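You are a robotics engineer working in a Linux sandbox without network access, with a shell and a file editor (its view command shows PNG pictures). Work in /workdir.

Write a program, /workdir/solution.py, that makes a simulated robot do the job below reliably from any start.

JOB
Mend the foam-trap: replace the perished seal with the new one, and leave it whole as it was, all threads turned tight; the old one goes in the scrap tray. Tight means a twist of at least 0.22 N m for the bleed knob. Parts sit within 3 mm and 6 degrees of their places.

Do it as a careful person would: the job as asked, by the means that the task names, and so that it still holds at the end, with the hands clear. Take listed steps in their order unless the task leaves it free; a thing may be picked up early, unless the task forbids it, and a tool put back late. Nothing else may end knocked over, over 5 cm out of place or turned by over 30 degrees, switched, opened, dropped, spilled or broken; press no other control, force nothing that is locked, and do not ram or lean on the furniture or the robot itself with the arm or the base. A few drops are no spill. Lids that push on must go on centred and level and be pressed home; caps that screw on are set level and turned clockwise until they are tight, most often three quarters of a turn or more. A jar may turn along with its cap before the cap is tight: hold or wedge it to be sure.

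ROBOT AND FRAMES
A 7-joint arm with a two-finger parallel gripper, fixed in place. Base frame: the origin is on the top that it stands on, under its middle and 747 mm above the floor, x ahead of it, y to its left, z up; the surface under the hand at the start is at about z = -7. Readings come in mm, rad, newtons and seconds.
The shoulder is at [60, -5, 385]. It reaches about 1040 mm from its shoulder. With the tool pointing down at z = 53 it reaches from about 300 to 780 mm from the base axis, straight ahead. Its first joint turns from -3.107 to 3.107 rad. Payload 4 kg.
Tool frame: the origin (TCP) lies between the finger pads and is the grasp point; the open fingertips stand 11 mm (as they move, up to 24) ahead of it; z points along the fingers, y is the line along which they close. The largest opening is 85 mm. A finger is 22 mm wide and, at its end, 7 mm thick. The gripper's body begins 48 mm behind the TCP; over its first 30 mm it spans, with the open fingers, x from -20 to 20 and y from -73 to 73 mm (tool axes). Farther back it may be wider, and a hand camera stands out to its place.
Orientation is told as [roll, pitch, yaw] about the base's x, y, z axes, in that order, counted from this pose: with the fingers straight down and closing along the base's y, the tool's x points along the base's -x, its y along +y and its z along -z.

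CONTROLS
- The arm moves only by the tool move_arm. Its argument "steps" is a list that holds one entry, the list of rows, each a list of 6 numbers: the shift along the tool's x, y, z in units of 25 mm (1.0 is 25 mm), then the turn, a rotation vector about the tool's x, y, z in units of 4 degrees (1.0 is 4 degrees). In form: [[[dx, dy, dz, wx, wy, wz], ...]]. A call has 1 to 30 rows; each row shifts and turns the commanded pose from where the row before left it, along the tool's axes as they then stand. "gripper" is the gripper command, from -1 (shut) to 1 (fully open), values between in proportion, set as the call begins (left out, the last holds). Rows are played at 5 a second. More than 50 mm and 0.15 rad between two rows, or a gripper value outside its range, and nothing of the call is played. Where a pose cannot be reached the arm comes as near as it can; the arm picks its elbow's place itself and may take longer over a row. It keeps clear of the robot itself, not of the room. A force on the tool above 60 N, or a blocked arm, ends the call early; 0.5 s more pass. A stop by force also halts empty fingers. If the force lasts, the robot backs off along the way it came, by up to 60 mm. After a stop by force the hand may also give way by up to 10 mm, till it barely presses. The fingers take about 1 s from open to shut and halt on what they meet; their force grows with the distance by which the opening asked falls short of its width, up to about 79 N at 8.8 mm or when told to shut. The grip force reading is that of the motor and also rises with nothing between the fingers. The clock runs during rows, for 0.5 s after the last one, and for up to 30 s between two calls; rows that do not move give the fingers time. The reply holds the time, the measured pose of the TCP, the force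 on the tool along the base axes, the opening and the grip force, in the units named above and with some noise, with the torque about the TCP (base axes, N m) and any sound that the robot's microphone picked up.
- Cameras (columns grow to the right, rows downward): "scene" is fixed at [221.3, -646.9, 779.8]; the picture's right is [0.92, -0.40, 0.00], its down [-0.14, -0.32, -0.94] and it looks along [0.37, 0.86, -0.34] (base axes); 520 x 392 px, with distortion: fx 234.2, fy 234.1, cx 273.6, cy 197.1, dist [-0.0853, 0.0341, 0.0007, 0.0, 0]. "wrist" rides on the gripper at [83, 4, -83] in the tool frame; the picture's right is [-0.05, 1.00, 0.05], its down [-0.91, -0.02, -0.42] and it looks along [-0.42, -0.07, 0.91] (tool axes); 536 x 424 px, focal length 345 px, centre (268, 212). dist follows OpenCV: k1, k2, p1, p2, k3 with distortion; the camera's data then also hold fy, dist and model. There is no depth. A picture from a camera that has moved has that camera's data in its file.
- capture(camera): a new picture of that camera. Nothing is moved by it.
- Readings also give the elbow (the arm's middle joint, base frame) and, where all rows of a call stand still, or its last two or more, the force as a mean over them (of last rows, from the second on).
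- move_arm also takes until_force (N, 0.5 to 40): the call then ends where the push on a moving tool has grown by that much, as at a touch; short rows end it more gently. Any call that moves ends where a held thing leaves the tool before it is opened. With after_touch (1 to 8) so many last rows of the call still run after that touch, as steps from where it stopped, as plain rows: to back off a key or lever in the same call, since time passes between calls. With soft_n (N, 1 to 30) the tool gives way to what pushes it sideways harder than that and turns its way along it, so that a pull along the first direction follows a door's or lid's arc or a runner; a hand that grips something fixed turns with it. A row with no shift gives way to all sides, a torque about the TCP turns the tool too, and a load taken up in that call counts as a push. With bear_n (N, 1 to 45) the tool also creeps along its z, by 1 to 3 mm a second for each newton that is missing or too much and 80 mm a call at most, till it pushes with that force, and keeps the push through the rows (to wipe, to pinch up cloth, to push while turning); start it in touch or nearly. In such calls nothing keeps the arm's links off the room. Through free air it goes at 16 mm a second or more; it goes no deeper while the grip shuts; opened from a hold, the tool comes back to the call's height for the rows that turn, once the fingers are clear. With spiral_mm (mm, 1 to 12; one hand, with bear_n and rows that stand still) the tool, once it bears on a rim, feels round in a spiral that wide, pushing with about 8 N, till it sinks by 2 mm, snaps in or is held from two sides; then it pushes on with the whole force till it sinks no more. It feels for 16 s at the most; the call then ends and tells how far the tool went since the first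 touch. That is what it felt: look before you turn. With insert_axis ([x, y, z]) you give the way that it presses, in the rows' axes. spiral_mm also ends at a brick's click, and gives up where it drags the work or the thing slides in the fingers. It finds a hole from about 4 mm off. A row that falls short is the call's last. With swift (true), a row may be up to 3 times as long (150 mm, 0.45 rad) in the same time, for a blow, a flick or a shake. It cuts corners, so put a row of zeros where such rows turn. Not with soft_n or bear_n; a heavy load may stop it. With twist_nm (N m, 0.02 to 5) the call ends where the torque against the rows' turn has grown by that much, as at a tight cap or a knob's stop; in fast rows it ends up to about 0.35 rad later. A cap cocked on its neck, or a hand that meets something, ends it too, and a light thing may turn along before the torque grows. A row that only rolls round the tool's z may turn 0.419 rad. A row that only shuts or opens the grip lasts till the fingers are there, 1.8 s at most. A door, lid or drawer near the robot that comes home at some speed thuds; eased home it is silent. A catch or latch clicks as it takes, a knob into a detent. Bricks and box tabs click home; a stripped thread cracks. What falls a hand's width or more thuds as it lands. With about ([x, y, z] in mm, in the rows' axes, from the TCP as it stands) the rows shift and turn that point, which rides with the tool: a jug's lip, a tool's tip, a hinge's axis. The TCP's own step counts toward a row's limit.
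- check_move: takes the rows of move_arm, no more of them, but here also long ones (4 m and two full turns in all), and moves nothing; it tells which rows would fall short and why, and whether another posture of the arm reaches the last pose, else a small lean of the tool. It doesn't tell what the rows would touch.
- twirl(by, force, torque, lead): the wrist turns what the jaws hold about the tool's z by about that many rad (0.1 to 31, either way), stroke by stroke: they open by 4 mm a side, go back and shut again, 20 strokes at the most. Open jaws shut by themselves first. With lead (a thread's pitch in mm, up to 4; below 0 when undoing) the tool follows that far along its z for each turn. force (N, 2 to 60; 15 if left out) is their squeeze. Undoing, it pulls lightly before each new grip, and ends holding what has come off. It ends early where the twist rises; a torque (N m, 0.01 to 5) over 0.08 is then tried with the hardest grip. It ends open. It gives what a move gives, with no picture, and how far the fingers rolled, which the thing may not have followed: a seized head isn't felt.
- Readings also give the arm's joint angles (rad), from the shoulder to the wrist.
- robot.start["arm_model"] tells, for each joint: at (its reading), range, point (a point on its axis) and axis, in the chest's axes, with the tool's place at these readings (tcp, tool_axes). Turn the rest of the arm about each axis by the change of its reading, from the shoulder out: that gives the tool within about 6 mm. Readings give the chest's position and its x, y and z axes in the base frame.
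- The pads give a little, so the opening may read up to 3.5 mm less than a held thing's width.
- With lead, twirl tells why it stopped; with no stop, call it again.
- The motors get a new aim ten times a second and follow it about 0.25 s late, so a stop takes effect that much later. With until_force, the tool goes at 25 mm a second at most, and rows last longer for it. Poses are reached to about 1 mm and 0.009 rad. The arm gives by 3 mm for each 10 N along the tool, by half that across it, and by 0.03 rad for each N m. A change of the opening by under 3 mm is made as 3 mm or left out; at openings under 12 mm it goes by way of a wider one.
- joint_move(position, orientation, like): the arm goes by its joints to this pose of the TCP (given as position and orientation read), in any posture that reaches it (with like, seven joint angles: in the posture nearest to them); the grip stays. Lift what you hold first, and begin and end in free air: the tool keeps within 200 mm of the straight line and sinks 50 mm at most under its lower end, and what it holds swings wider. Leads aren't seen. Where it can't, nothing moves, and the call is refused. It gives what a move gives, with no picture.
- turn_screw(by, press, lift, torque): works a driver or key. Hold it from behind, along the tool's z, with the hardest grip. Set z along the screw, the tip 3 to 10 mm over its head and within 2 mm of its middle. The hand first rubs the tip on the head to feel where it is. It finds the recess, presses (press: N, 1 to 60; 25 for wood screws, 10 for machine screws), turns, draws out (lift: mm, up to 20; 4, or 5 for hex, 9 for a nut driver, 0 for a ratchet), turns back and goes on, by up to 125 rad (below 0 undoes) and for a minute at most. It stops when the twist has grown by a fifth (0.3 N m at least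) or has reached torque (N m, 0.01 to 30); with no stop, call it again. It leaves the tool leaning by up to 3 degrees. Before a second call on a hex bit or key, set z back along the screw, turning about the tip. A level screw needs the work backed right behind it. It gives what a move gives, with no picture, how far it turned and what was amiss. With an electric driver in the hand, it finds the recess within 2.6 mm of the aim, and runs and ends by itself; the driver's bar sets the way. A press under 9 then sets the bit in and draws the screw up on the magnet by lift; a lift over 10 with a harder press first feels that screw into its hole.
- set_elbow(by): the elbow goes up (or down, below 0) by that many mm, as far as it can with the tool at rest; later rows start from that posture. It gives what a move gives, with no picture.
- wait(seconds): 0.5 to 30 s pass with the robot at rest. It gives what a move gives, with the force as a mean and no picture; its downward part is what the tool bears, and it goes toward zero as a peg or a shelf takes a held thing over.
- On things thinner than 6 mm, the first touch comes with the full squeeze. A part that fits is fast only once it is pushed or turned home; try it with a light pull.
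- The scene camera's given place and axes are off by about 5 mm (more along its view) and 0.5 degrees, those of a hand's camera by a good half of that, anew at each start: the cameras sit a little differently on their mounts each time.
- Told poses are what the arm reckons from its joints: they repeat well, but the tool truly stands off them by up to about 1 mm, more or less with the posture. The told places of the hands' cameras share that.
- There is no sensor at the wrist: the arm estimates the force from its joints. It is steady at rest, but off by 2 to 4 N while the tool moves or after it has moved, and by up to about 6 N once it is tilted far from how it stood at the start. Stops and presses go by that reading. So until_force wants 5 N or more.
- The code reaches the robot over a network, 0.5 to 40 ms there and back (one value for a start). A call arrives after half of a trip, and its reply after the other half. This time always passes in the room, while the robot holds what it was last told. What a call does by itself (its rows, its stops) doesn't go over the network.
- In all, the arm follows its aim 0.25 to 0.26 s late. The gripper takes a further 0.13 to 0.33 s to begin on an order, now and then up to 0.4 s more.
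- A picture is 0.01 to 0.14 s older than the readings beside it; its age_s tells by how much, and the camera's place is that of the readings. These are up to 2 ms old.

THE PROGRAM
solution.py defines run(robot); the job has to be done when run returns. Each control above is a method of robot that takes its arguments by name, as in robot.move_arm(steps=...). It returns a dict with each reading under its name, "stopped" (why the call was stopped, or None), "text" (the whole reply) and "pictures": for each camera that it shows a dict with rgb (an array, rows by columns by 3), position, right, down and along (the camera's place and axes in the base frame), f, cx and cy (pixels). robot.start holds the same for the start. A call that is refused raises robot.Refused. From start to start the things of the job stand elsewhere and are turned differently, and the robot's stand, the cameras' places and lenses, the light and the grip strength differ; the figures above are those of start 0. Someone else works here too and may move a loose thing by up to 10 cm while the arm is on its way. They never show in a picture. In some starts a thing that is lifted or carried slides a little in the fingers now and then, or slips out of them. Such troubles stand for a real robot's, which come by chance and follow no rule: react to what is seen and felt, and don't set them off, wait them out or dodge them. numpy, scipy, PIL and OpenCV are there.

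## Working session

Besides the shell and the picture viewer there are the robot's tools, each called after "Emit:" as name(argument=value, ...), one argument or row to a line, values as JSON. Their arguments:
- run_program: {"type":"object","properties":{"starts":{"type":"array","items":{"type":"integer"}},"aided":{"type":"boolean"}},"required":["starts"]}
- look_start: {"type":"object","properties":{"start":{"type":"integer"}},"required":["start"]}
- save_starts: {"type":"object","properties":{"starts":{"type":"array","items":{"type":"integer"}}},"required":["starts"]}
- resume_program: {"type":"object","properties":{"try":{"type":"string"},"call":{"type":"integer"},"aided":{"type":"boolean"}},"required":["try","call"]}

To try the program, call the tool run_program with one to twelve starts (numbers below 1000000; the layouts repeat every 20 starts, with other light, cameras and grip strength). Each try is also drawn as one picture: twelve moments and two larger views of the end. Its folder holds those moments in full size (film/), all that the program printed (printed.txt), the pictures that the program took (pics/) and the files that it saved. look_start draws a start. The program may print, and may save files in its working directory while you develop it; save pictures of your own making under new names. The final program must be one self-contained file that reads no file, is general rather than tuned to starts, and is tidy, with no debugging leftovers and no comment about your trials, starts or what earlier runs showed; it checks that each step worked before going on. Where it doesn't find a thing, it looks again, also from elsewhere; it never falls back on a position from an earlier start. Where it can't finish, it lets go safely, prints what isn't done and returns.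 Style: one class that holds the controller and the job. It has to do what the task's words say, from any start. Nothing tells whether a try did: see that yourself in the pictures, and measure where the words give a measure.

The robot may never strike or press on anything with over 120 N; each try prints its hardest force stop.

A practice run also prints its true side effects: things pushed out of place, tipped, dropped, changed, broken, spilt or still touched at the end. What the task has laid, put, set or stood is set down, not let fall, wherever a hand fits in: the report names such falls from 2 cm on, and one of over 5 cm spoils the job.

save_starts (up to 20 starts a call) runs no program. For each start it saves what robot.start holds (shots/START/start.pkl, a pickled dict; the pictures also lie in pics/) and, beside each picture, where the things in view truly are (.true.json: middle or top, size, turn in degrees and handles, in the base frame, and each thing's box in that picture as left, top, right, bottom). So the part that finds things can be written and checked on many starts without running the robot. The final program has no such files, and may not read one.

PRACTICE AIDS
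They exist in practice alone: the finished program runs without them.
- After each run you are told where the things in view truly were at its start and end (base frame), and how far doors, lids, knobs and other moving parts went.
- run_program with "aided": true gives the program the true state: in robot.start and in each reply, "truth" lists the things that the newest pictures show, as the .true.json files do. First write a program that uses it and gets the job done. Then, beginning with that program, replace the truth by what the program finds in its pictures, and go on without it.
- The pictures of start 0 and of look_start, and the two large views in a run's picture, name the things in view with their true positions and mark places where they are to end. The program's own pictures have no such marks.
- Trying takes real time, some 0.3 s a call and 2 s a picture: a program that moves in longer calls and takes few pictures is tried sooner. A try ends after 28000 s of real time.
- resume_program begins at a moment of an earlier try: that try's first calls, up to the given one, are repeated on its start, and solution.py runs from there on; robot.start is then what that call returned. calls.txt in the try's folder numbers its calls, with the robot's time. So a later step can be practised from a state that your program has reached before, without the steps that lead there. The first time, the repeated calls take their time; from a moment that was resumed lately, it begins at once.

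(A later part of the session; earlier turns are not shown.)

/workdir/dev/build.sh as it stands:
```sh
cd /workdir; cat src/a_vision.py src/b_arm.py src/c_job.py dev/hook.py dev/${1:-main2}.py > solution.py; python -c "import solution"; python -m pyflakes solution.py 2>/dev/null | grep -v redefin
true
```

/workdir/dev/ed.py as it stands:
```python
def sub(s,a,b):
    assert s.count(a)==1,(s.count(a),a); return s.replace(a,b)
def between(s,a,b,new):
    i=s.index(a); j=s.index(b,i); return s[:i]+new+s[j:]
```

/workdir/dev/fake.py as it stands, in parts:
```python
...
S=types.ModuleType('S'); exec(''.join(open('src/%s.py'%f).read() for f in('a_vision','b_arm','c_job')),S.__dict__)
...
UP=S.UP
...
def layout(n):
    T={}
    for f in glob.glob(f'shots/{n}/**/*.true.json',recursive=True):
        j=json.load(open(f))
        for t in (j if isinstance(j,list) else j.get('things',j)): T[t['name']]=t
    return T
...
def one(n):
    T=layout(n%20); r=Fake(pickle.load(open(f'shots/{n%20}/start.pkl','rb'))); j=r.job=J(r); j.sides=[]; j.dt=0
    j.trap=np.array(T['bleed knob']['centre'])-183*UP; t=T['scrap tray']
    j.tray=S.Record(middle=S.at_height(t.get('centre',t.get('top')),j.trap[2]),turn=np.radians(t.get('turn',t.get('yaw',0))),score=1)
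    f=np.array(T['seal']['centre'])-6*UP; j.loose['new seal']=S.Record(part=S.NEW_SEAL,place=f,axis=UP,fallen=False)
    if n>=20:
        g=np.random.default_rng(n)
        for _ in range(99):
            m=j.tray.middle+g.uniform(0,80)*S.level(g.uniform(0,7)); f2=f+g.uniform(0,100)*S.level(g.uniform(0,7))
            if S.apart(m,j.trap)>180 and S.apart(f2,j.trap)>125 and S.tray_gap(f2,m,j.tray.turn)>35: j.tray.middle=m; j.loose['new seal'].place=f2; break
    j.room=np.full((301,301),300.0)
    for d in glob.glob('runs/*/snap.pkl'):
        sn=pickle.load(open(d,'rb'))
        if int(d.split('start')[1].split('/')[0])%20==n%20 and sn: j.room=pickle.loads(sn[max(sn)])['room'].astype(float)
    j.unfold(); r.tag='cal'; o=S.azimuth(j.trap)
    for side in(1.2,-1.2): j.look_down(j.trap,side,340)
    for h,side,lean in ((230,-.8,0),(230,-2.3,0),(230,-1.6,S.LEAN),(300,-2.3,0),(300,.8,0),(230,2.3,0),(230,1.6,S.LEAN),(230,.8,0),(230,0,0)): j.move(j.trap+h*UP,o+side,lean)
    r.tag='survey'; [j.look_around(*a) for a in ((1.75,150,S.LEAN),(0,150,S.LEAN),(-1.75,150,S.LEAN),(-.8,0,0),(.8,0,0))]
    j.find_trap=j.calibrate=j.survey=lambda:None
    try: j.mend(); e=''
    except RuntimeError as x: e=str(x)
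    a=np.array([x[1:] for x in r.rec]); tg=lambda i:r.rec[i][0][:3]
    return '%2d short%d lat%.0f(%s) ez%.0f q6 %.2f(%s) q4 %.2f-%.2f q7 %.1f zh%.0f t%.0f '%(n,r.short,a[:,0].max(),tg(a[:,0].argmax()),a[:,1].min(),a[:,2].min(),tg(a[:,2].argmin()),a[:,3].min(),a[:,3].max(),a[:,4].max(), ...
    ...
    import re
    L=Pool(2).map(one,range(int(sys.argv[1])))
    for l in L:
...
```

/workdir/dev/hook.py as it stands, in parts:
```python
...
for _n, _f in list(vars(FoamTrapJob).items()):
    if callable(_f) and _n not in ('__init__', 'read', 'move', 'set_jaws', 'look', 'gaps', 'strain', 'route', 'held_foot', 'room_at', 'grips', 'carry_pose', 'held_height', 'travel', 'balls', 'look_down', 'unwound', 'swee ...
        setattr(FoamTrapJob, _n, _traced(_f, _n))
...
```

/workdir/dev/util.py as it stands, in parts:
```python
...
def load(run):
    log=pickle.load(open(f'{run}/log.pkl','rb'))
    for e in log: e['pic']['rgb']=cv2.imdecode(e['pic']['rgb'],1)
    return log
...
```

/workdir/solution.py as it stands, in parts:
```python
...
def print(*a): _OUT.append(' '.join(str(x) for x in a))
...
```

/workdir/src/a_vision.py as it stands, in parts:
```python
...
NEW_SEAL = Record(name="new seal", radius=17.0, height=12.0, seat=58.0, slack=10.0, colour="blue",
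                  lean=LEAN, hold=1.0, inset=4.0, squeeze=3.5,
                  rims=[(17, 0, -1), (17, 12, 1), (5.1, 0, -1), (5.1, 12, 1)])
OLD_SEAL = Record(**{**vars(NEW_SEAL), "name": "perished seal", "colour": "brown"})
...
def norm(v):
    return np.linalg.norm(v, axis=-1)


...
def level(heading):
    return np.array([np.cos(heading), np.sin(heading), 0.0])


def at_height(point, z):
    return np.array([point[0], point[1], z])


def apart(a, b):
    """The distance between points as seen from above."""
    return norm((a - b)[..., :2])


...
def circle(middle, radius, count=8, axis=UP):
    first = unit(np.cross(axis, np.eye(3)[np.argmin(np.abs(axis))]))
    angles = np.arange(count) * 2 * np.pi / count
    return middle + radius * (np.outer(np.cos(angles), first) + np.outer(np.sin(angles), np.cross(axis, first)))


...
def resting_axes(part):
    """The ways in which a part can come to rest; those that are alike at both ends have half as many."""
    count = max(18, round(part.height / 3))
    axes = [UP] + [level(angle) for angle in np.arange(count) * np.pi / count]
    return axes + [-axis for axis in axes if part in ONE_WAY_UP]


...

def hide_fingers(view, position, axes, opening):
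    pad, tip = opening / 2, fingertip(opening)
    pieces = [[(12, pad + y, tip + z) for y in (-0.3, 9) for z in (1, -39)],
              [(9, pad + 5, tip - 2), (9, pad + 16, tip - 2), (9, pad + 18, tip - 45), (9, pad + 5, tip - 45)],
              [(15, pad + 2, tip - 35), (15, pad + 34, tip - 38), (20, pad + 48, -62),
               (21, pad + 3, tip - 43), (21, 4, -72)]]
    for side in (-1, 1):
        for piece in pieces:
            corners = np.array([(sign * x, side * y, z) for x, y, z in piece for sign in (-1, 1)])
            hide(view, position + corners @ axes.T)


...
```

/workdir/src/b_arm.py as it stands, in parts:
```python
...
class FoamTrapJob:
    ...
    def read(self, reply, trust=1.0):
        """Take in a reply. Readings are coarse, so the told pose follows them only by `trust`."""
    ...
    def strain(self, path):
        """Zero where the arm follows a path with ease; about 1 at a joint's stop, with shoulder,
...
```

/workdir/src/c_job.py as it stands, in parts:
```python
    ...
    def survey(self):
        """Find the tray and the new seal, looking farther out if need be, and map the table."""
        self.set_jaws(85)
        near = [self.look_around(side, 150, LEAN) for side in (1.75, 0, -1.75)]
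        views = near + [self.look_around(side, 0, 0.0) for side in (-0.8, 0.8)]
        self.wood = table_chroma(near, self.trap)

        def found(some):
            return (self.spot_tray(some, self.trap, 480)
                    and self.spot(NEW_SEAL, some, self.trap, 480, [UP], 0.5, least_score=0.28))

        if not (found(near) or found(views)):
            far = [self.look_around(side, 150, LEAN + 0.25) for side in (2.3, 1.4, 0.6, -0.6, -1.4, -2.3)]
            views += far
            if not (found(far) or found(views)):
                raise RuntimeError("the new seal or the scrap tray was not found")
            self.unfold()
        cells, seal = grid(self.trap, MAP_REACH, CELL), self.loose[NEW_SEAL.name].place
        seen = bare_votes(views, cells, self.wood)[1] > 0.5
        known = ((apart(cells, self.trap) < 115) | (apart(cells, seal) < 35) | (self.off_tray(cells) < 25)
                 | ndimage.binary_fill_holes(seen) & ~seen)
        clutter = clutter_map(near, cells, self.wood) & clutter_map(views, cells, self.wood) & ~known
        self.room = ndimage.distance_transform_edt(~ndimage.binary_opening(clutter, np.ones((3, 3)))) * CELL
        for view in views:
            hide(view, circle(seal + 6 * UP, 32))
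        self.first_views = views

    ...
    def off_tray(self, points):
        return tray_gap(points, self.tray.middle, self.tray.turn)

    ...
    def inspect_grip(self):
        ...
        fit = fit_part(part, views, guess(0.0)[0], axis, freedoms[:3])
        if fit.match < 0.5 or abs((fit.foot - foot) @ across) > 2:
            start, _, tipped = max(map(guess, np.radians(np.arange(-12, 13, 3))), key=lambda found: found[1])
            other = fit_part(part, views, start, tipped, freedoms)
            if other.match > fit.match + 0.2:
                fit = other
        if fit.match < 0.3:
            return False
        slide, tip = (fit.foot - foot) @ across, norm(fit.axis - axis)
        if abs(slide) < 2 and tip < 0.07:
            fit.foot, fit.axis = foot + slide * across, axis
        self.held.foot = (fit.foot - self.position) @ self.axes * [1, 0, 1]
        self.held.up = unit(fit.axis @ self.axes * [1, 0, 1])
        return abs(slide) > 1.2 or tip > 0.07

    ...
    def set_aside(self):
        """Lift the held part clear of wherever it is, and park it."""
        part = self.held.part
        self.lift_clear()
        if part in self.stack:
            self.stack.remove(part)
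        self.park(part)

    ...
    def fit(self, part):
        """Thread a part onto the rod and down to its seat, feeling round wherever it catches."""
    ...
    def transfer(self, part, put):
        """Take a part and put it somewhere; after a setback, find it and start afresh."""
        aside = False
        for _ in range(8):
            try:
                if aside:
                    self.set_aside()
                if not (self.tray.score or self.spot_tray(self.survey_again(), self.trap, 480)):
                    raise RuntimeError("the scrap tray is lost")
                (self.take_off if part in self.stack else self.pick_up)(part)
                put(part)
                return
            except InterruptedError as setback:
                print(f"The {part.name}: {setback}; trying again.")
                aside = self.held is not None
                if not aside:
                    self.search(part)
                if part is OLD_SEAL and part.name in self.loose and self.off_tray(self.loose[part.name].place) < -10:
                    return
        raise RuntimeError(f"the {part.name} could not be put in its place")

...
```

```bash
cd /workdir && python - <<'EOF'
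import sys; sys.path.insert(0,'dev')
from ed import *
s=open('src/c_job.py').read()
s=sub(s,'''        slide, tip = (fit.foot - foot) @ across, norm(fit.axis - axis)
        if abs(slide) < 2 and tip < 0.07:
''','''        slide = (fit.foot - foot) @ across
        moved = abs(slide) > 2 or abs((fit.foot - foot) @ ray) > 4.5 or norm(fit.axis - axis) > 0.07
        if not moved:
''')
s=sub(s,"return abs(slide) > 1.2 or tip > 0.07","return moved or abs(slide) > 1.2")
s=sub(s,'''                    self.set_aside()
                if not (self.tray''','''                    self.set_aside()
                    if put == self.park:
                        return
                if not (self.tray''')
open('src/c_job.py','w').write(s)
s=open('dev/hook.py').read()
s=sub(s,"'sweep', 'awkwardness')","'sweep', 'awkwardness', 'off_tray', 'look_from', 'look_around', 'free_spots')")
open('dev/hook.py','w').write(s)
EOF
timeout 500 python dev/t22.py 023 024
```

```text
bleed knob 0 22 t0.0 0.0/0.0 0.0/0.0 0.0/0.0 0.0/0.0 0.0/0.0 0.0/0.0 0.0/0.0 24_start64
bleed knob 0.7 22 t0.3 1.8/1.9 1.7/2.0 1.4/1.5 0.9/1.0 0.8/0.9 0.7/0.8 0.7/0.8 24_start66
float 0 22 t0.1 0.2/0.1 0.2/0.0 0.1/0.0 0.1/0.0 0.1/0.0 0.1/0.0 0.1/0.0 23_start31
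float 0.7 22 t0.8 0.5/2.5 0.5/2.7 0.5/1.6 0.4/1.9 0.4/2.3 0.4/1.7 0.3/1.9 24_start66
new seal 0 22 t0.2 0.1/0.0 0.1/0.0 0.1/0.0 0.0/0.0 0.0/0.0 0.0/0.0 0.0/0.0 24_start60
new seal 0.7 22 t0.2 0.7/3.3 0.4/2.0 0.3/1.5 0.3/1.0 0.2/1.1 0.2/0.9 0.2/0.7 23_start38
sight tube 0 22 t0.7 0.2/0.2 0.2/0.2 0.2/0.2 0.2/0.2 0.2/0.2 0.1/0.1 0.1/0.1 24_start75
sight tube 0.7 22 t0.8 2.2/4.9 1.5/1.5 1.3/1.3 1.2/1.8 1.2/1.0 0.9/0.9 0.9/0.4 24_start79
top plate 0 22 t0.0 0.0/0.0 0.0/0.0 0.0/0.0 0.0/0.0 0.0/0.0 0.0/0.0 0.0/0.0 24_start72
top plate 0.7 22 t0.3 1.0/1.1 1.0/1.1 0.9/0.9 0.8/1.0 0.8/0.8 0.7/0.8 0.6/0.8 24_start66
```

```bash
cd /workdir && python - <<'EOF'
import sys; sys.path.insert(0,'dev')
from ed import *
s=open('src/c_job.py').read()
s=sub(s,"def found(some):","def found(some, axes=(UP,), least_score=0.28):")
s=sub(s,"480, [UP], 0.5, least_score=0.28))","480, axes, 0.5, least_score))")
s=sub(s,"if not (found(far) or found(views)):","if not (found(far) or found(views) or found(views, resting_axes(NEW_SEAL), 0.2)):")
open('src/c_job.py','w').write(s)
s=open('dev/fake.py').read()
s=sub(s,"    j.room=np.full","""    if n>=1000:
        g=np.random.default_rng(n); T=layout(n%20); t=T['scrap tray']; j.tray.middle=S.at_height(t.get('centre',t.get('top')),j.trap[2]); j.loose['new seal'].place=f
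        for _ in range(99):
            d=g.uniform(20,110)*S.level(g.uniform(0,7))
            if 300<S.apart(j.trap+d,S.SHOULDER)<640 and 300<S.apart(j.tray.middle+d,S.SHOULDER)<760 and 300<S.apart(f+d,S.SHOULDER)<700: j.trap=j.trap+d; j.tray.middle=j.tray.middle+d; j.loose['new seal'].place=f+d; break
    j.room=np.full""")
s=sub(s,"range(int(sys.argv[1]))","range(*map(int,sys.argv[1].split(':')))")
open('dev/fake.py','w').write(s)
EOF
timeout 570 python dev/fake.py 1000:1200 | cut -c1-200 | tail -30
```

```text
1019 short0 lat298(new) ez411 q6 0.26(per) q4 0.73-2.20 q7 2.0 zh334 t259 t46:-1.8 f52:-1.0 f61:-2.0 p52:-1.0 p33:-1.5 n47:-1.2 n52:-1.0 f61:-2.0 f52:1.0 t46:-1.8
1023 short0 lat234(per) ez420 q6 0.36(per) q4 0.75-2.03 q7 2.2 zh398 t279 b43:-1.5 t40:-2.5 f51:-2.5 f67:-1.5 p51:-2.5 p75:1.0 n55:-2.2 CRAMPED CRAMPED CRAMPED CRAMPED CRAMPED n51:-2.5 f67:-1.5 f51:-2
1059 short0 lat293(per) ez410 q6 0.27(per) q4 0.61-2.18 q7 2.1 zh334 t242 f53:-1.0 f61:-2.0 p53:-1.0 p34:-1.5 n47:-1.2 n53:-1.0 f61:-2.0 f53:-1.0
1099 short0 lat286(per) ez436 q6 0.25(per) q4 0.61-2.17 q7 2.3 zh334 t288 t43:-2.2 s45:-1.8 f53:-2.5 f61:2.0 p53:-2.5 p34:-1.5 n48:4.7 n44:-1.5 n44:-2.0 n53:-2.5 f61:-2.0 f53:-2.5 s45:-1.8 t43:-2.2
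1163 short0 lat270(flo) ez396 q6 0.30(per) q4 0.67-1.95 q7 2.1 zh398 t270 b43:-1.5 f50:-2.5 f61:2.2 f43:1.8 f65:1.7 p50:1.0 p74:1.0 n54:-2.2 CRAMPED CRAMPED CRAMPED CRAMPED CRAMPED n50:-2.5 f65:1.7 f5
1179 short0 lat283(per) ez472 q6 0.40(top) q4 0.98-2.14 q7 2.2 zh397 t270 t44:-1.8 f51:-2.5 f43:-2.5 p51:-2.5 p31:-1.8 n46:-1.8 n51:-2.5 f43:-2.5 f51:-2.5 t44:-2.5
high 0 of 200
```

```bash
cd /workdir && cat src/a_vision.py src/b_arm.py src/c_job.py > solution.py && python -c "import solution"; python -m pyflakes solution.py; wc -l solution.py; awk 'length>110 {print FILENAME": "FNR": "length": "$0}' src/*.py
```

```text
1258 solution.py
src/a_vision.py: 101: 112:     return middle + radius * (np.outer(np.cos(angles), first) + np.outer(np.sin(angles), np.cross(axis, first)))
src/a_vision.py: 352: 111:               [(9, pad + 5, tip - 2), (9, pad + 16, tip - 2), (9, pad + 18, tip - 45), (9, pad + 5, tip - 45)],
src/b_arm.py: 209: 113:                     key=lambda place: max(self.strain([(place, heading, lean)]), 0.6) + apart(place, spot) / 900)
src/c_job.py: 187: 111:         heights = np.maximum(np.linspace(self.aim[2], goal[2], 25), ((beside < 12) * (12 - above)).max((0, 2)))
src/c_job.py: 485: 117:                 if part is OLD_SEAL and part.name in self.loose and self.off_tray(self.loose[part.name].place) < -10:
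python3.13: No module named pyflakes
```

```bash
cd /workdir && python - <<'EOF'
import sys; sys.path.insert(0,'dev')
from ed import *
s=open('src/a_vision.py').read()
s=sub(s,'''    angles = np.arange(count) * 2 * np.pi / count
    return middle + radius * (np.outer(np.cos(angles), first) + np.outer(np.sin(angles), np.cross(axis, first)))
''','''    angles = np.arange(count)[:, None] * 2 * np.pi / count
    return middle + radius * (np.cos(angles) * first + np.sin(angles) * np.cross(axis, first))
''')
s=sub(s,'''def hide_fingers(view, position, axes, opening):
''','''def hide_fingers(view, position, axes, opening):
    """Leave each finger's pad, rib and links out of a view."""
''')
s=sub(s,'''[(9, pad + 5, tip - 2), (9, pad + 16, tip - 2), (9, pad + 18, tip - 45), (9, pad + 5, tip - 45)],''','''[(9, pad + y, tip + z) for y, z in ((5, -2), (16, -2), (18, -45), (5, -45))],''')
open('src/a_vision.py','w').write(s)
s=open('src/b_arm.py').read()
s=sub(s,"key=lambda place: max(self.strain([(place, heading, lean)]), 0.6) + apart(place, spot) / 900)","key=lambda at: max(self.strain([(at, heading, lean)]), 0.6) + apart(at, spot) / 900)")
open('src/b_arm.py','w').write(s)
s=open('src/c_job.py').read()
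s=sub(s,'''        heights = np.maximum(np.linspace(self.aim[2], goal[2], 25), ((beside < 12) * (12 - above)).max((0, 2)))
''','''        needed = ((beside < 12) * (12 - above)).max((0, 2))
        heights = np.maximum(np.linspace(self.aim[2], goal[2], 25), needed)
''')
s=sub(s,'''                if part is OLD_SEAL and part.name in self.loose and self.off_tray(self.loose[part.name].place) < -10:
''','''                thing = self.loose.get(part.name)
                if part is OLD_SEAL and thing and self.off_tray(thing.place) < -10:
''')
open('src/c_job.py','w').write(s)
EOF
cat src/a_vision.py src/b_arm.py src/c_job.py > solution.py && python - <<'EOF'
import ast,re
src=open('/workdir/solution.py').read(); t=ast.parse(src)
names=[n.name for n in ast.walk(t) if isinstance(n,ast.FunctionDef)]+[x.id for n in t.body if isinstance(n,ast.Assign) for x in ast.walk(n.targets[0]) if isinstance(x,ast.Name)]
print('unused',[n for n in names if len(re.findall(r'\b%s\b'%n,src))<2])
EOF
python dev/fake.py 6; rm -rf dev/src_v27; cp -r src dev/src_v27
```

```text
unused ['__init__']
high 0 of 6
```

Emit:
run_program(
  starts=[100,101,102,103,104,105,106,107,108,109,110,111],
)

```text
start 100: the program ran to its end; ended at 761 s after 233 calls; force stops 0; side effects: none; picture: runs/027_start100/film.png
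truly, at the start (base frame, mm): seal middle [587.0, 12.0, -1.0], turned 163.0 degrees; float middle [415.0, 131.0, 84.0], turned 4.0 degrees; sight tube middle [415.0, 131.0, 98.0], turned 4.0 degrees; top plate middle [415.0, 131.0, 156.0], turned 4.0 degrees; bleed knob middle [415.0, 131.0, 176.0], turned 4.0 degrees; perished seal middle [415.0, 131.0, 57.0], turned 4.0 degrees; scrap tray top [594.0, 191.0, -3.0], turned 63.0 degrees; scrap tray middle [594.0, 191.0, 5.0], turned 63.0 degrees
truly, at the end (base frame, mm): seal middle [415.0, 131.0, 57.0], turned -178.0 degrees; float middle [416.0, 132.0, 84.0], turned 3.0 degrees; sight tube middle [416.0, 132.0, 98.0], turned 3.0 degrees; top plate middle [416.0, 131.0, 156.0], turned 4.0 degrees; bleed knob middle [415.0, 131.0, 176.0], turned -91.0 degrees; perished seal middle [593.0, 192.0, 3.0], turned 74.0 degrees; scrap tray top [594.0, 191.0, -3.0], turned 63.0 degrees; scrap tray middle [594.0, 191.0, 5.0], turned 63.0 degrees
The foam-trap is mended.

start 101: the program ran to its end; ended at 739 s after 240 calls; force stops 0; side effects: none; picture: runs/027_start101/film.png
truly, at the start (base frame, mm): seal middle [390.0, 554.0, 2.0], turned -82.0 degrees; float middle [297.0, 369.0, 87.0], turned 39.0 degrees; sight tube middle [297.0, 369.0, 101.0], turned 39.0 degrees; top plate middle [297.0, 369.0, 159.0], turned 39.0 degrees; bleed knob middle [297.0, 369.0, 180.0], turned 90.0 degrees; scrap tray top [535.0, 475.0, 0.0], turned 9.0 degrees
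truly, at the end (base frame, mm): float middle [296.0, 369.0, 87.0], turned 39.0 degrees; sight tube middle [297.0, 370.0, 101.0], turned 40.0 degrees; top plate middle [297.0, 369.0, 159.0], turned 41.0 degrees; bleed knob middle [297.0, 369.0, 179.0], turned -37.0 degrees; perished seal middle [531.0, 476.0, 6.0], turned 84.0 degrees; scrap tray top [536.0, 475.0, 0.0], turned 9.0 degrees; leaflet middle [2.0, 399.0, 129.0], turned 40.0 degrees
The foam-trap is mended.

start 102: the program ran to its end; ended at 861 s after 286 calls; force stops 0; side effects: none; picture: runs/027_start102/film.png
truly, at the start (base frame, mm): seal middle [495.0, 177.0, -4.0], turned 170.0 degrees; float middle [398.0, 291.0, 81.0], turned 11.0 degrees; sight tube middle [398.0, 291.0, 95.0], turned 11.0 degrees; top plate middle [398.0, 291.0, 153.0], turned 11.0 degrees; bleed knob middle [398.0, 291.0, 173.0], turned 11.0 degrees; perished seal middle [398.0, 291.0, 54.0], turned 11.0 degrees; scrap tray top [637.0, 436.0, -6.0], turned 24.0 degrees
truly, at the end (base frame, mm): seal middle [399.0, 291.0, 54.0], turned 175.0 degrees; float middle [398.0, 292.0, 81.0], turned -3.0 degrees; sight tube middle [399.0, 291.0, 95.0], turned 8.0 degrees; top plate middle [399.0, 290.0, 153.0], turned 7.0 degrees; bleed knob middle [398.0, 291.0, 173.0], turned -115.0 degrees; perished seal middle [638.0, 439.0, 0.0], turned 79.0 degrees; scrap tray top [638.0, 437.0, -6.0], turned 24.0 degrees
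The float: it left the fingers; trying again.
The top plate: it left the fingers; trying again.
The foam-trap is mended.

start 103: the program ran to its end; ended at 737 s after 260 calls; force stops 0; side effects: none; picture: runs/027_start103/film.png
truly, at the start (base frame, mm): seal middle [546.0, 102.0, 3.0], turned -111.0 degrees; float middle [440.0, 267.0, 88.0], turned 12.0 degrees; sight tube middle [440.0, 267.0, 102.0], turned 12.0 degrees; top plate middle [440.0, 267.0, 160.0], turned 12.0 degrees; bleed knob middle [440.0, 267.0, 182.0], turned -144.0 degrees; scrap tray top [689.0, 307.0, 1.0], turned 171.0 degrees
truly, at the end (base frame, mm): seal middle [441.0, 267.0, 61.0], turned -83.0 degrees; float middle [441.0, 267.0, 88.0], turned -59.0 degrees; sight tube middle [440.0, 267.0, 102.0], turned 11.0 degrees; top plate middle [440.0, 268.0, 160.0], turned 12.0 degrees; bleed knob middle [440.0, 267.0, 180.0], turned -99.0 degrees; perished seal middle [687.0, 306.0, 7.0], turned -70.0 degrees; scrap tray top [690.0, 307.0, 1.0], turned 171.0 degrees
The foam-trap is mended.

start 104: the program ran to its end; ended at 795 s after 262 calls; force stops 0; side effects: none; picture: runs/027_start104/film.png
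truly, at the start (base frame, mm): seal middle [92.0, -435.0, 5.0], turned -178.0 degrees; float middle [135.0, -311.0, 90.0], turned -84.0 degrees; sight tube middle [135.0, -311.0, 104.0], turned -84.0 degrees; top plate middle [135.0, -311.0, 162.0], turned -84.0 degrees; bleed knob middle [135.0, -311.0, 182.0], turned -84.0 degrees; perished seal middle [135.0, -311.0, 63.0], turned -84.0 degrees; scrap tray top [214.0, -545.0, 3.0], turned -121.0 degrees; scrap tray middle [214.0, -545.0, 12.0], turned -121.0 degrees
truly, at the end (base frame, mm): float middle [134.0, -311.0, 90.0], turned -80.0 degrees; sight tube middle [136.0, -311.0, 104.0], turned -84.0 degrees; top plate middle [135.0, -311.0, 162.0], turned -88.0 degrees; bleed knob middle [135.0, -311.0, 182.0], turned -171.0 degrees; perished seal middle [215.0, -545.0, 9.0], turned -153.0 degrees; scrap tray top [214.0, -545.0, 3.0], turned -121.0 degrees; scrap tray middle [214.0, -545.0, 12.0], turned -121.0 degrees
The foam-trap is mended.

start 105: the program ran to its end; ended at 722 s after 238 calls; force stops 0; side effects: none; picture: runs/027_start105/film.png
truly, at the start (base frame, mm): seal middle [501.0, 141.0, -4.0], turned -147.0 degrees; float middle [331.0, 197.0, 81.0], turned -7.0 degrees; sight tube middle [331.0, 197.0, 95.0], turned -7.0 degrees; top plate middle [331.0, 197.0, 153.0], turned -7.0 degrees; bleed knob middle [331.0, 197.0, 175.0], turned 66.0 degrees; perished seal middle [331.0, 197.0, 54.0], turned -7.0 degrees; scrap tray top [622.0, 243.0, -6.0], turned 18.0 degrees
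truly, at the end (base frame, mm): seal middle [331.0, 197.0, 54.0], turned -128.0 degrees; float middle [330.0, 197.0, 81.0], turned 51.0 degrees; sight tube middle [330.0, 197.0, 95.0], turned -35.0 degrees; top plate middle [330.0, 197.0, 153.0], turned -6.0 degrees; bleed knob middle [331.0, 197.0, 173.0], turned 42.0 degrees; perished seal middle [622.0, 244.0, 0.0], turned -48.0 degrees; scrap tray top [622.0, 243.0, -6.0], turned 18.0 degrees; leaflet middle [168.0, 443.0, 123.0], turned -7.0 degrees
The foam-trap is mended.

start 106: the program ran to its end; ended at 698 s after 222 calls; force stops 0; side effects: none; picture: runs/027_start106/film.png
truly, at the start (base frame, mm): seal middle [265.0, -503.0, 6.0], turned -172.0 degrees; float middle [194.0, -307.0, 91.0], turned -89.0 degrees; sight tube middle [194.0, -307.0, 105.0], turned -89.0 degrees; top plate middle [194.0, -307.0, 163.0], turned -89.0 degrees; bleed knob middle [194.0, -307.0, 184.0], turned 38.0 degrees; perished seal middle [194.0, -307.0, 64.0], turned -89.0 degrees; scrap tray top [151.0, -543.0, 4.0], turned 81.0 degrees
truly, at the end (base frame, mm): float middle [194.0, -308.0, 91.0], turned -103.0 degrees; sight tube middle [194.0, -308.0, 105.0], turned -89.0 degrees; top plate middle [194.0, -308.0, 163.0], turned 54.0 degrees; bleed knob middle [194.0, -307.0, 183.0], turned 127.0 degrees; scrap tray middle [151.0, -544.0, 12.0], turned 81.0 degrees
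The foam-trap is mended.

start 107: the program ran to its end; ended at 761 s after 226 calls; force stops 0; side effects: none; picture: runs/027_start107/film.png
truly, at the start (base frame, mm): seal middle [535.0, 301.0, -1.0], turned 42.0 degrees; float middle [399.0, 179.0, 84.0], turned 9.0 degrees; sight tube middle [399.0, 179.0, 98.0], turned 9.0 degrees; top plate middle [399.0, 179.0, 156.0], turned 9.0 degrees; bleed knob middle [399.0, 179.0, 176.0], turned 9.0 degrees; scrap tray top [642.0, 260.0, -3.0], turned -71.0 degrees
truly, at the end (base frame, mm): float middle [399.0, 180.0, 84.0], turned 9.0 degrees; sight tube middle [399.0, 179.0, 98.0], turned 15.0 degrees; top plate middle [399.0, 179.0, 156.0], turned -6.0 degrees; bleed knob middle [399.0, 179.0, 176.0], turned -127.0 degrees; perished seal middle [643.0, 261.0, 3.0], turned 5.0 degrees; scrap tray top [642.0, 260.0, -3.0], turned -71.0 degrees
The foam-trap is mended.

start 108: the program ran to its end; ended at 769 s after 227 calls; force stops 0; side effects: none; picture: runs/027_start108/film.png
truly, at the start (base frame, mm): seal middle [-10.0, -534.0, 4.0], turned 32.0 degrees; float middle [132.0, -331.0, 89.0], turned -94.0 degrees; sight tube middle [132.0, -331.0, 103.0], turned -94.0 degrees; top plate middle [132.0, -331.0, 161.0], turned -94.0 degrees; bleed knob middle [132.0, -331.0, 181.0], turned -94.0 degrees; perished seal middle [132.0, -331.0, 62.0], turned -94.0 degrees; scrap tray top [156.0, -657.0, 2.0], turned -123.0 degrees
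truly, at the end (base frame, mm): seal middle [133.0, -331.0, 62.0], turned 37.0 degrees; float middle [132.0, -331.0, 89.0], turned -95.0 degrees; sight tube middle [132.0, -331.0, 103.0], turned -92.0 degrees; top plate middle [132.0, -331.0, 161.0], turned -108.0 degrees; bleed knob middle [132.0, -331.0, 181.0], turned 176.0 degrees; perished seal middle [160.0, -658.0, 8.0], turned -58.0 degrees; scrap tray top [156.0, -657.0, 2.0], turned -123.0 degrees
The foam-trap is mended.

start 109: the program ran to its end; ended at 840 s after 257 calls; force stops 0; side effects: none; picture: runs/027_start109/film.png
truly, at the start (base frame, mm): seal middle [671.0, -25.0, -2.0], turned 150.0 degrees; float middle [442.0, 81.0, 83.0], turned -11.0 degrees; sight tube middle [442.0, 81.0, 97.0], turned -11.0 degrees; top plate middle [442.0, 81.0, 155.0], turned -11.0 degrees; bleed knob middle [442.0, 81.0, 174.0], turned -11.0 degrees; scrap tray top [633.0, 110.0, -4.0], turned 127.0 degrees
truly, at the end (base frame, mm): float middle [442.0, 81.0, 83.0], turned -26.0 degrees; sight tube middle [443.0, 81.0, 97.0], turned -11.0 degrees; top plate middle [442.0, 81.0, 155.0], turned -11.0 degrees; bleed knob middle [442.0, 81.0, 175.0], turned -87.0 degrees; perished seal middle [635.0, 111.0, 2.0], turned 3.0 degrees; scrap tray top [633.0, 110.0, -4.0], turned 127.0 degrees; scrap tray middle [633.0, 110.0, 4.0], turned 127.0 degrees; leaflet middle [205.0, 301.0, 124.0], turned -9.0 degrees
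The foam-trap is mended.

start 110: the program ran to its end; ended at 753 s after 230 calls; force stops 0; side effects: none; picture: runs/027_start110/film.png
truly, at the start (base frame, mm): seal middle [567.0, -94.0, 0.0], turned -70.0 degrees; float middle [483.0, 45.0, 85.0], turned -7.0 degrees; sight tube middle [483.0, 45.0, 99.0], turned -7.0 degrees; top plate middle [483.0, 45.0, 157.0], turned -7.0 degrees; bleed knob middle [483.0, 45.0, 177.0], turned 122.0 degrees; perished seal middle [483.0, 45.0, 58.0], turned -7.0 degrees; scrap tray top [782.0, -43.0, -2.0], turned 23.0 degrees
truly, at the end (base frame, mm): float middle [483.0, 44.0, 85.0], turned -21.0 degrees; sight tube middle [484.0, 46.0, 99.0], turned -7.0 degrees; top plate middle [484.0, 45.0, 157.0], turned -7.0 degrees; bleed knob middle [483.0, 45.0, 177.0], turned 161.0 degrees; perished seal middle [783.0, -42.0, 4.0], turned 54.0 degrees; scrap tray top [783.0, -43.0, -2.0], turned 23.0 degrees
The foam-trap is mended.

start 111: the program ran to its end; ended at 740 s after 221 calls; force stops 0; side effects: none; picture: runs/027_start111/film.png
truly, at the start (base frame, mm): seal middle [566.0, 222.0, -2.0], turned -99.0 degrees; float middle [413.0, 346.0, 83.0], turned 12.0 degrees; sight tube middle [413.0, 346.0, 97.0], turned 12.0 degrees; top plate middle [413.0, 346.0, 155.0], turned 12.0 degrees; bleed knob middle [413.0, 346.0, 176.0], turned -164.0 degrees; scrap tray top [626.0, 398.0, -4.0], turned 6.0 degrees
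truly, at the end (base frame, mm): float middle [414.0, 347.0, 83.0], turned 12.0 degrees; sight tube middle [414.0, 347.0, 97.0], turned 12.0 degrees; top plate middle [413.0, 346.0, 155.0], turned 12.0 degrees; bleed knob middle [413.0, 346.0, 175.0], turned -135.0 degrees; perished seal middle [624.0, 399.0, 2.0], turned -54.0 degrees; scrap tray top [626.0, 398.0, -4.0], turned 6.0 degrees; leaflet middle [205.0, 484.0, 125.0], turned 18.0 degrees; scrap tray middle [626.0, 398.0, 5.0], turned 6.0 degrees
The foam-trap is mended.
```

```bash
cd /workdir && cp solution.py dev/final_v27.py; ls runs/027_start106/pics | grep png | tr '\n' ' '; echo; grep -n -i -E "twirl|thud|crack" runs/027_start102/calls.txt | cut -c1-200; cat runs/027_start102/printed.txt | tail -5
```

```text
000_scene.png 000_wrist.png 004_wrist.png 006_wrist.png 009_wrist.png 011_wrist.png 014_wrist.png 016_wrist.png 019_wrist.png 021_wrist.png 024_wrist.png 026_wrist.png 037_wrist.png 039_wrist.png 042_wrist.png 044_wrist.png 047_wrist.png 051_wrist.png 055_wrist.png 061_wrist.png 077_wrist.png 091_wrist.png 104_wrist.png 118_wrist.png 129_wrist.png 133_wrist.png 137_wrist.png 146_wrist.png 153_wrist.png 159_wrist.png 166_wrist.png 174_wrist.png 179_wrist.png 186_wrist.png 194_wrist.png 199_wrist.png 207_wrist.png 214_wrist.png 219_wrist.png 228_wrist.png 235_wrist.png 237_wrist.png 241_wrist.png 246_wrist.png 250_wrist.png 
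42:42 142.8 s twirl
46:46 215.7 s twirl
50:50 287.1 s twirl
274:274 742.0 s twirl
278:278 817.7 s twirl
282:282 856.7 s twirl
The float: it left the fingers; trying again.
The top plate: it left the fingers; trying again.
The foam-trap is mended.
```

```bash
cd /workdir && cat > dev/chk.py <<'EOF'
# per try: the old seal after it was laid in the tray, and the new seal after it was let go on the rod
import sys,glob,json,cv2,numpy as np
ims=[]
for run in sorted(glob.glob('runs/%s*'%sys.argv[1])):
    fs=sorted(glob.glob(run+'/pics/*_wrist.png')); J=[json.load(open(f[:-4]+'.json')) for f in fs]
    P=np.array([j['position'] for j in J]); A=np.array([j['along'] for j in J])
    hit=P[-1]+A[-1]*190
    def blue(f):
        i=cv2.imread(f).astype(int); return ((i[...,0]>i[...,2]*1.6+10)).sum()
    near=[k for k in range(20,len(fs)) if np.hypot(*(P[k]-hit)[:2])<70 and A[k,2]<-0.97 and blue(fs[k])>500]
    k=near[0]
    while k+1 in near: k+=1
    b=[i for i in range(21,len(fs)) if blue(fs[i])>5000][0]
    while blue(fs[b-1])>3000: b-=1
    for i in (b-1,k):
        im=cv2.resize(cv2.imread(fs[i]),(268,212),interpolation=cv2.INTER_AREA); cv2.putText(im,run[-3:]+' '+fs[i][-13:-10],(3,14),0,0.5,(255,255,255),1); ims.append(im)
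while len(ims)%6: ims.append(ims[0]*0)
cv2.imwrite('dev/t.png',np.vstack([np.hstack(ims[i:i+6]) for i in range(0,len(ims),6)]))
EOF
python dev/chk.py 027
```

```text
(no output)
```

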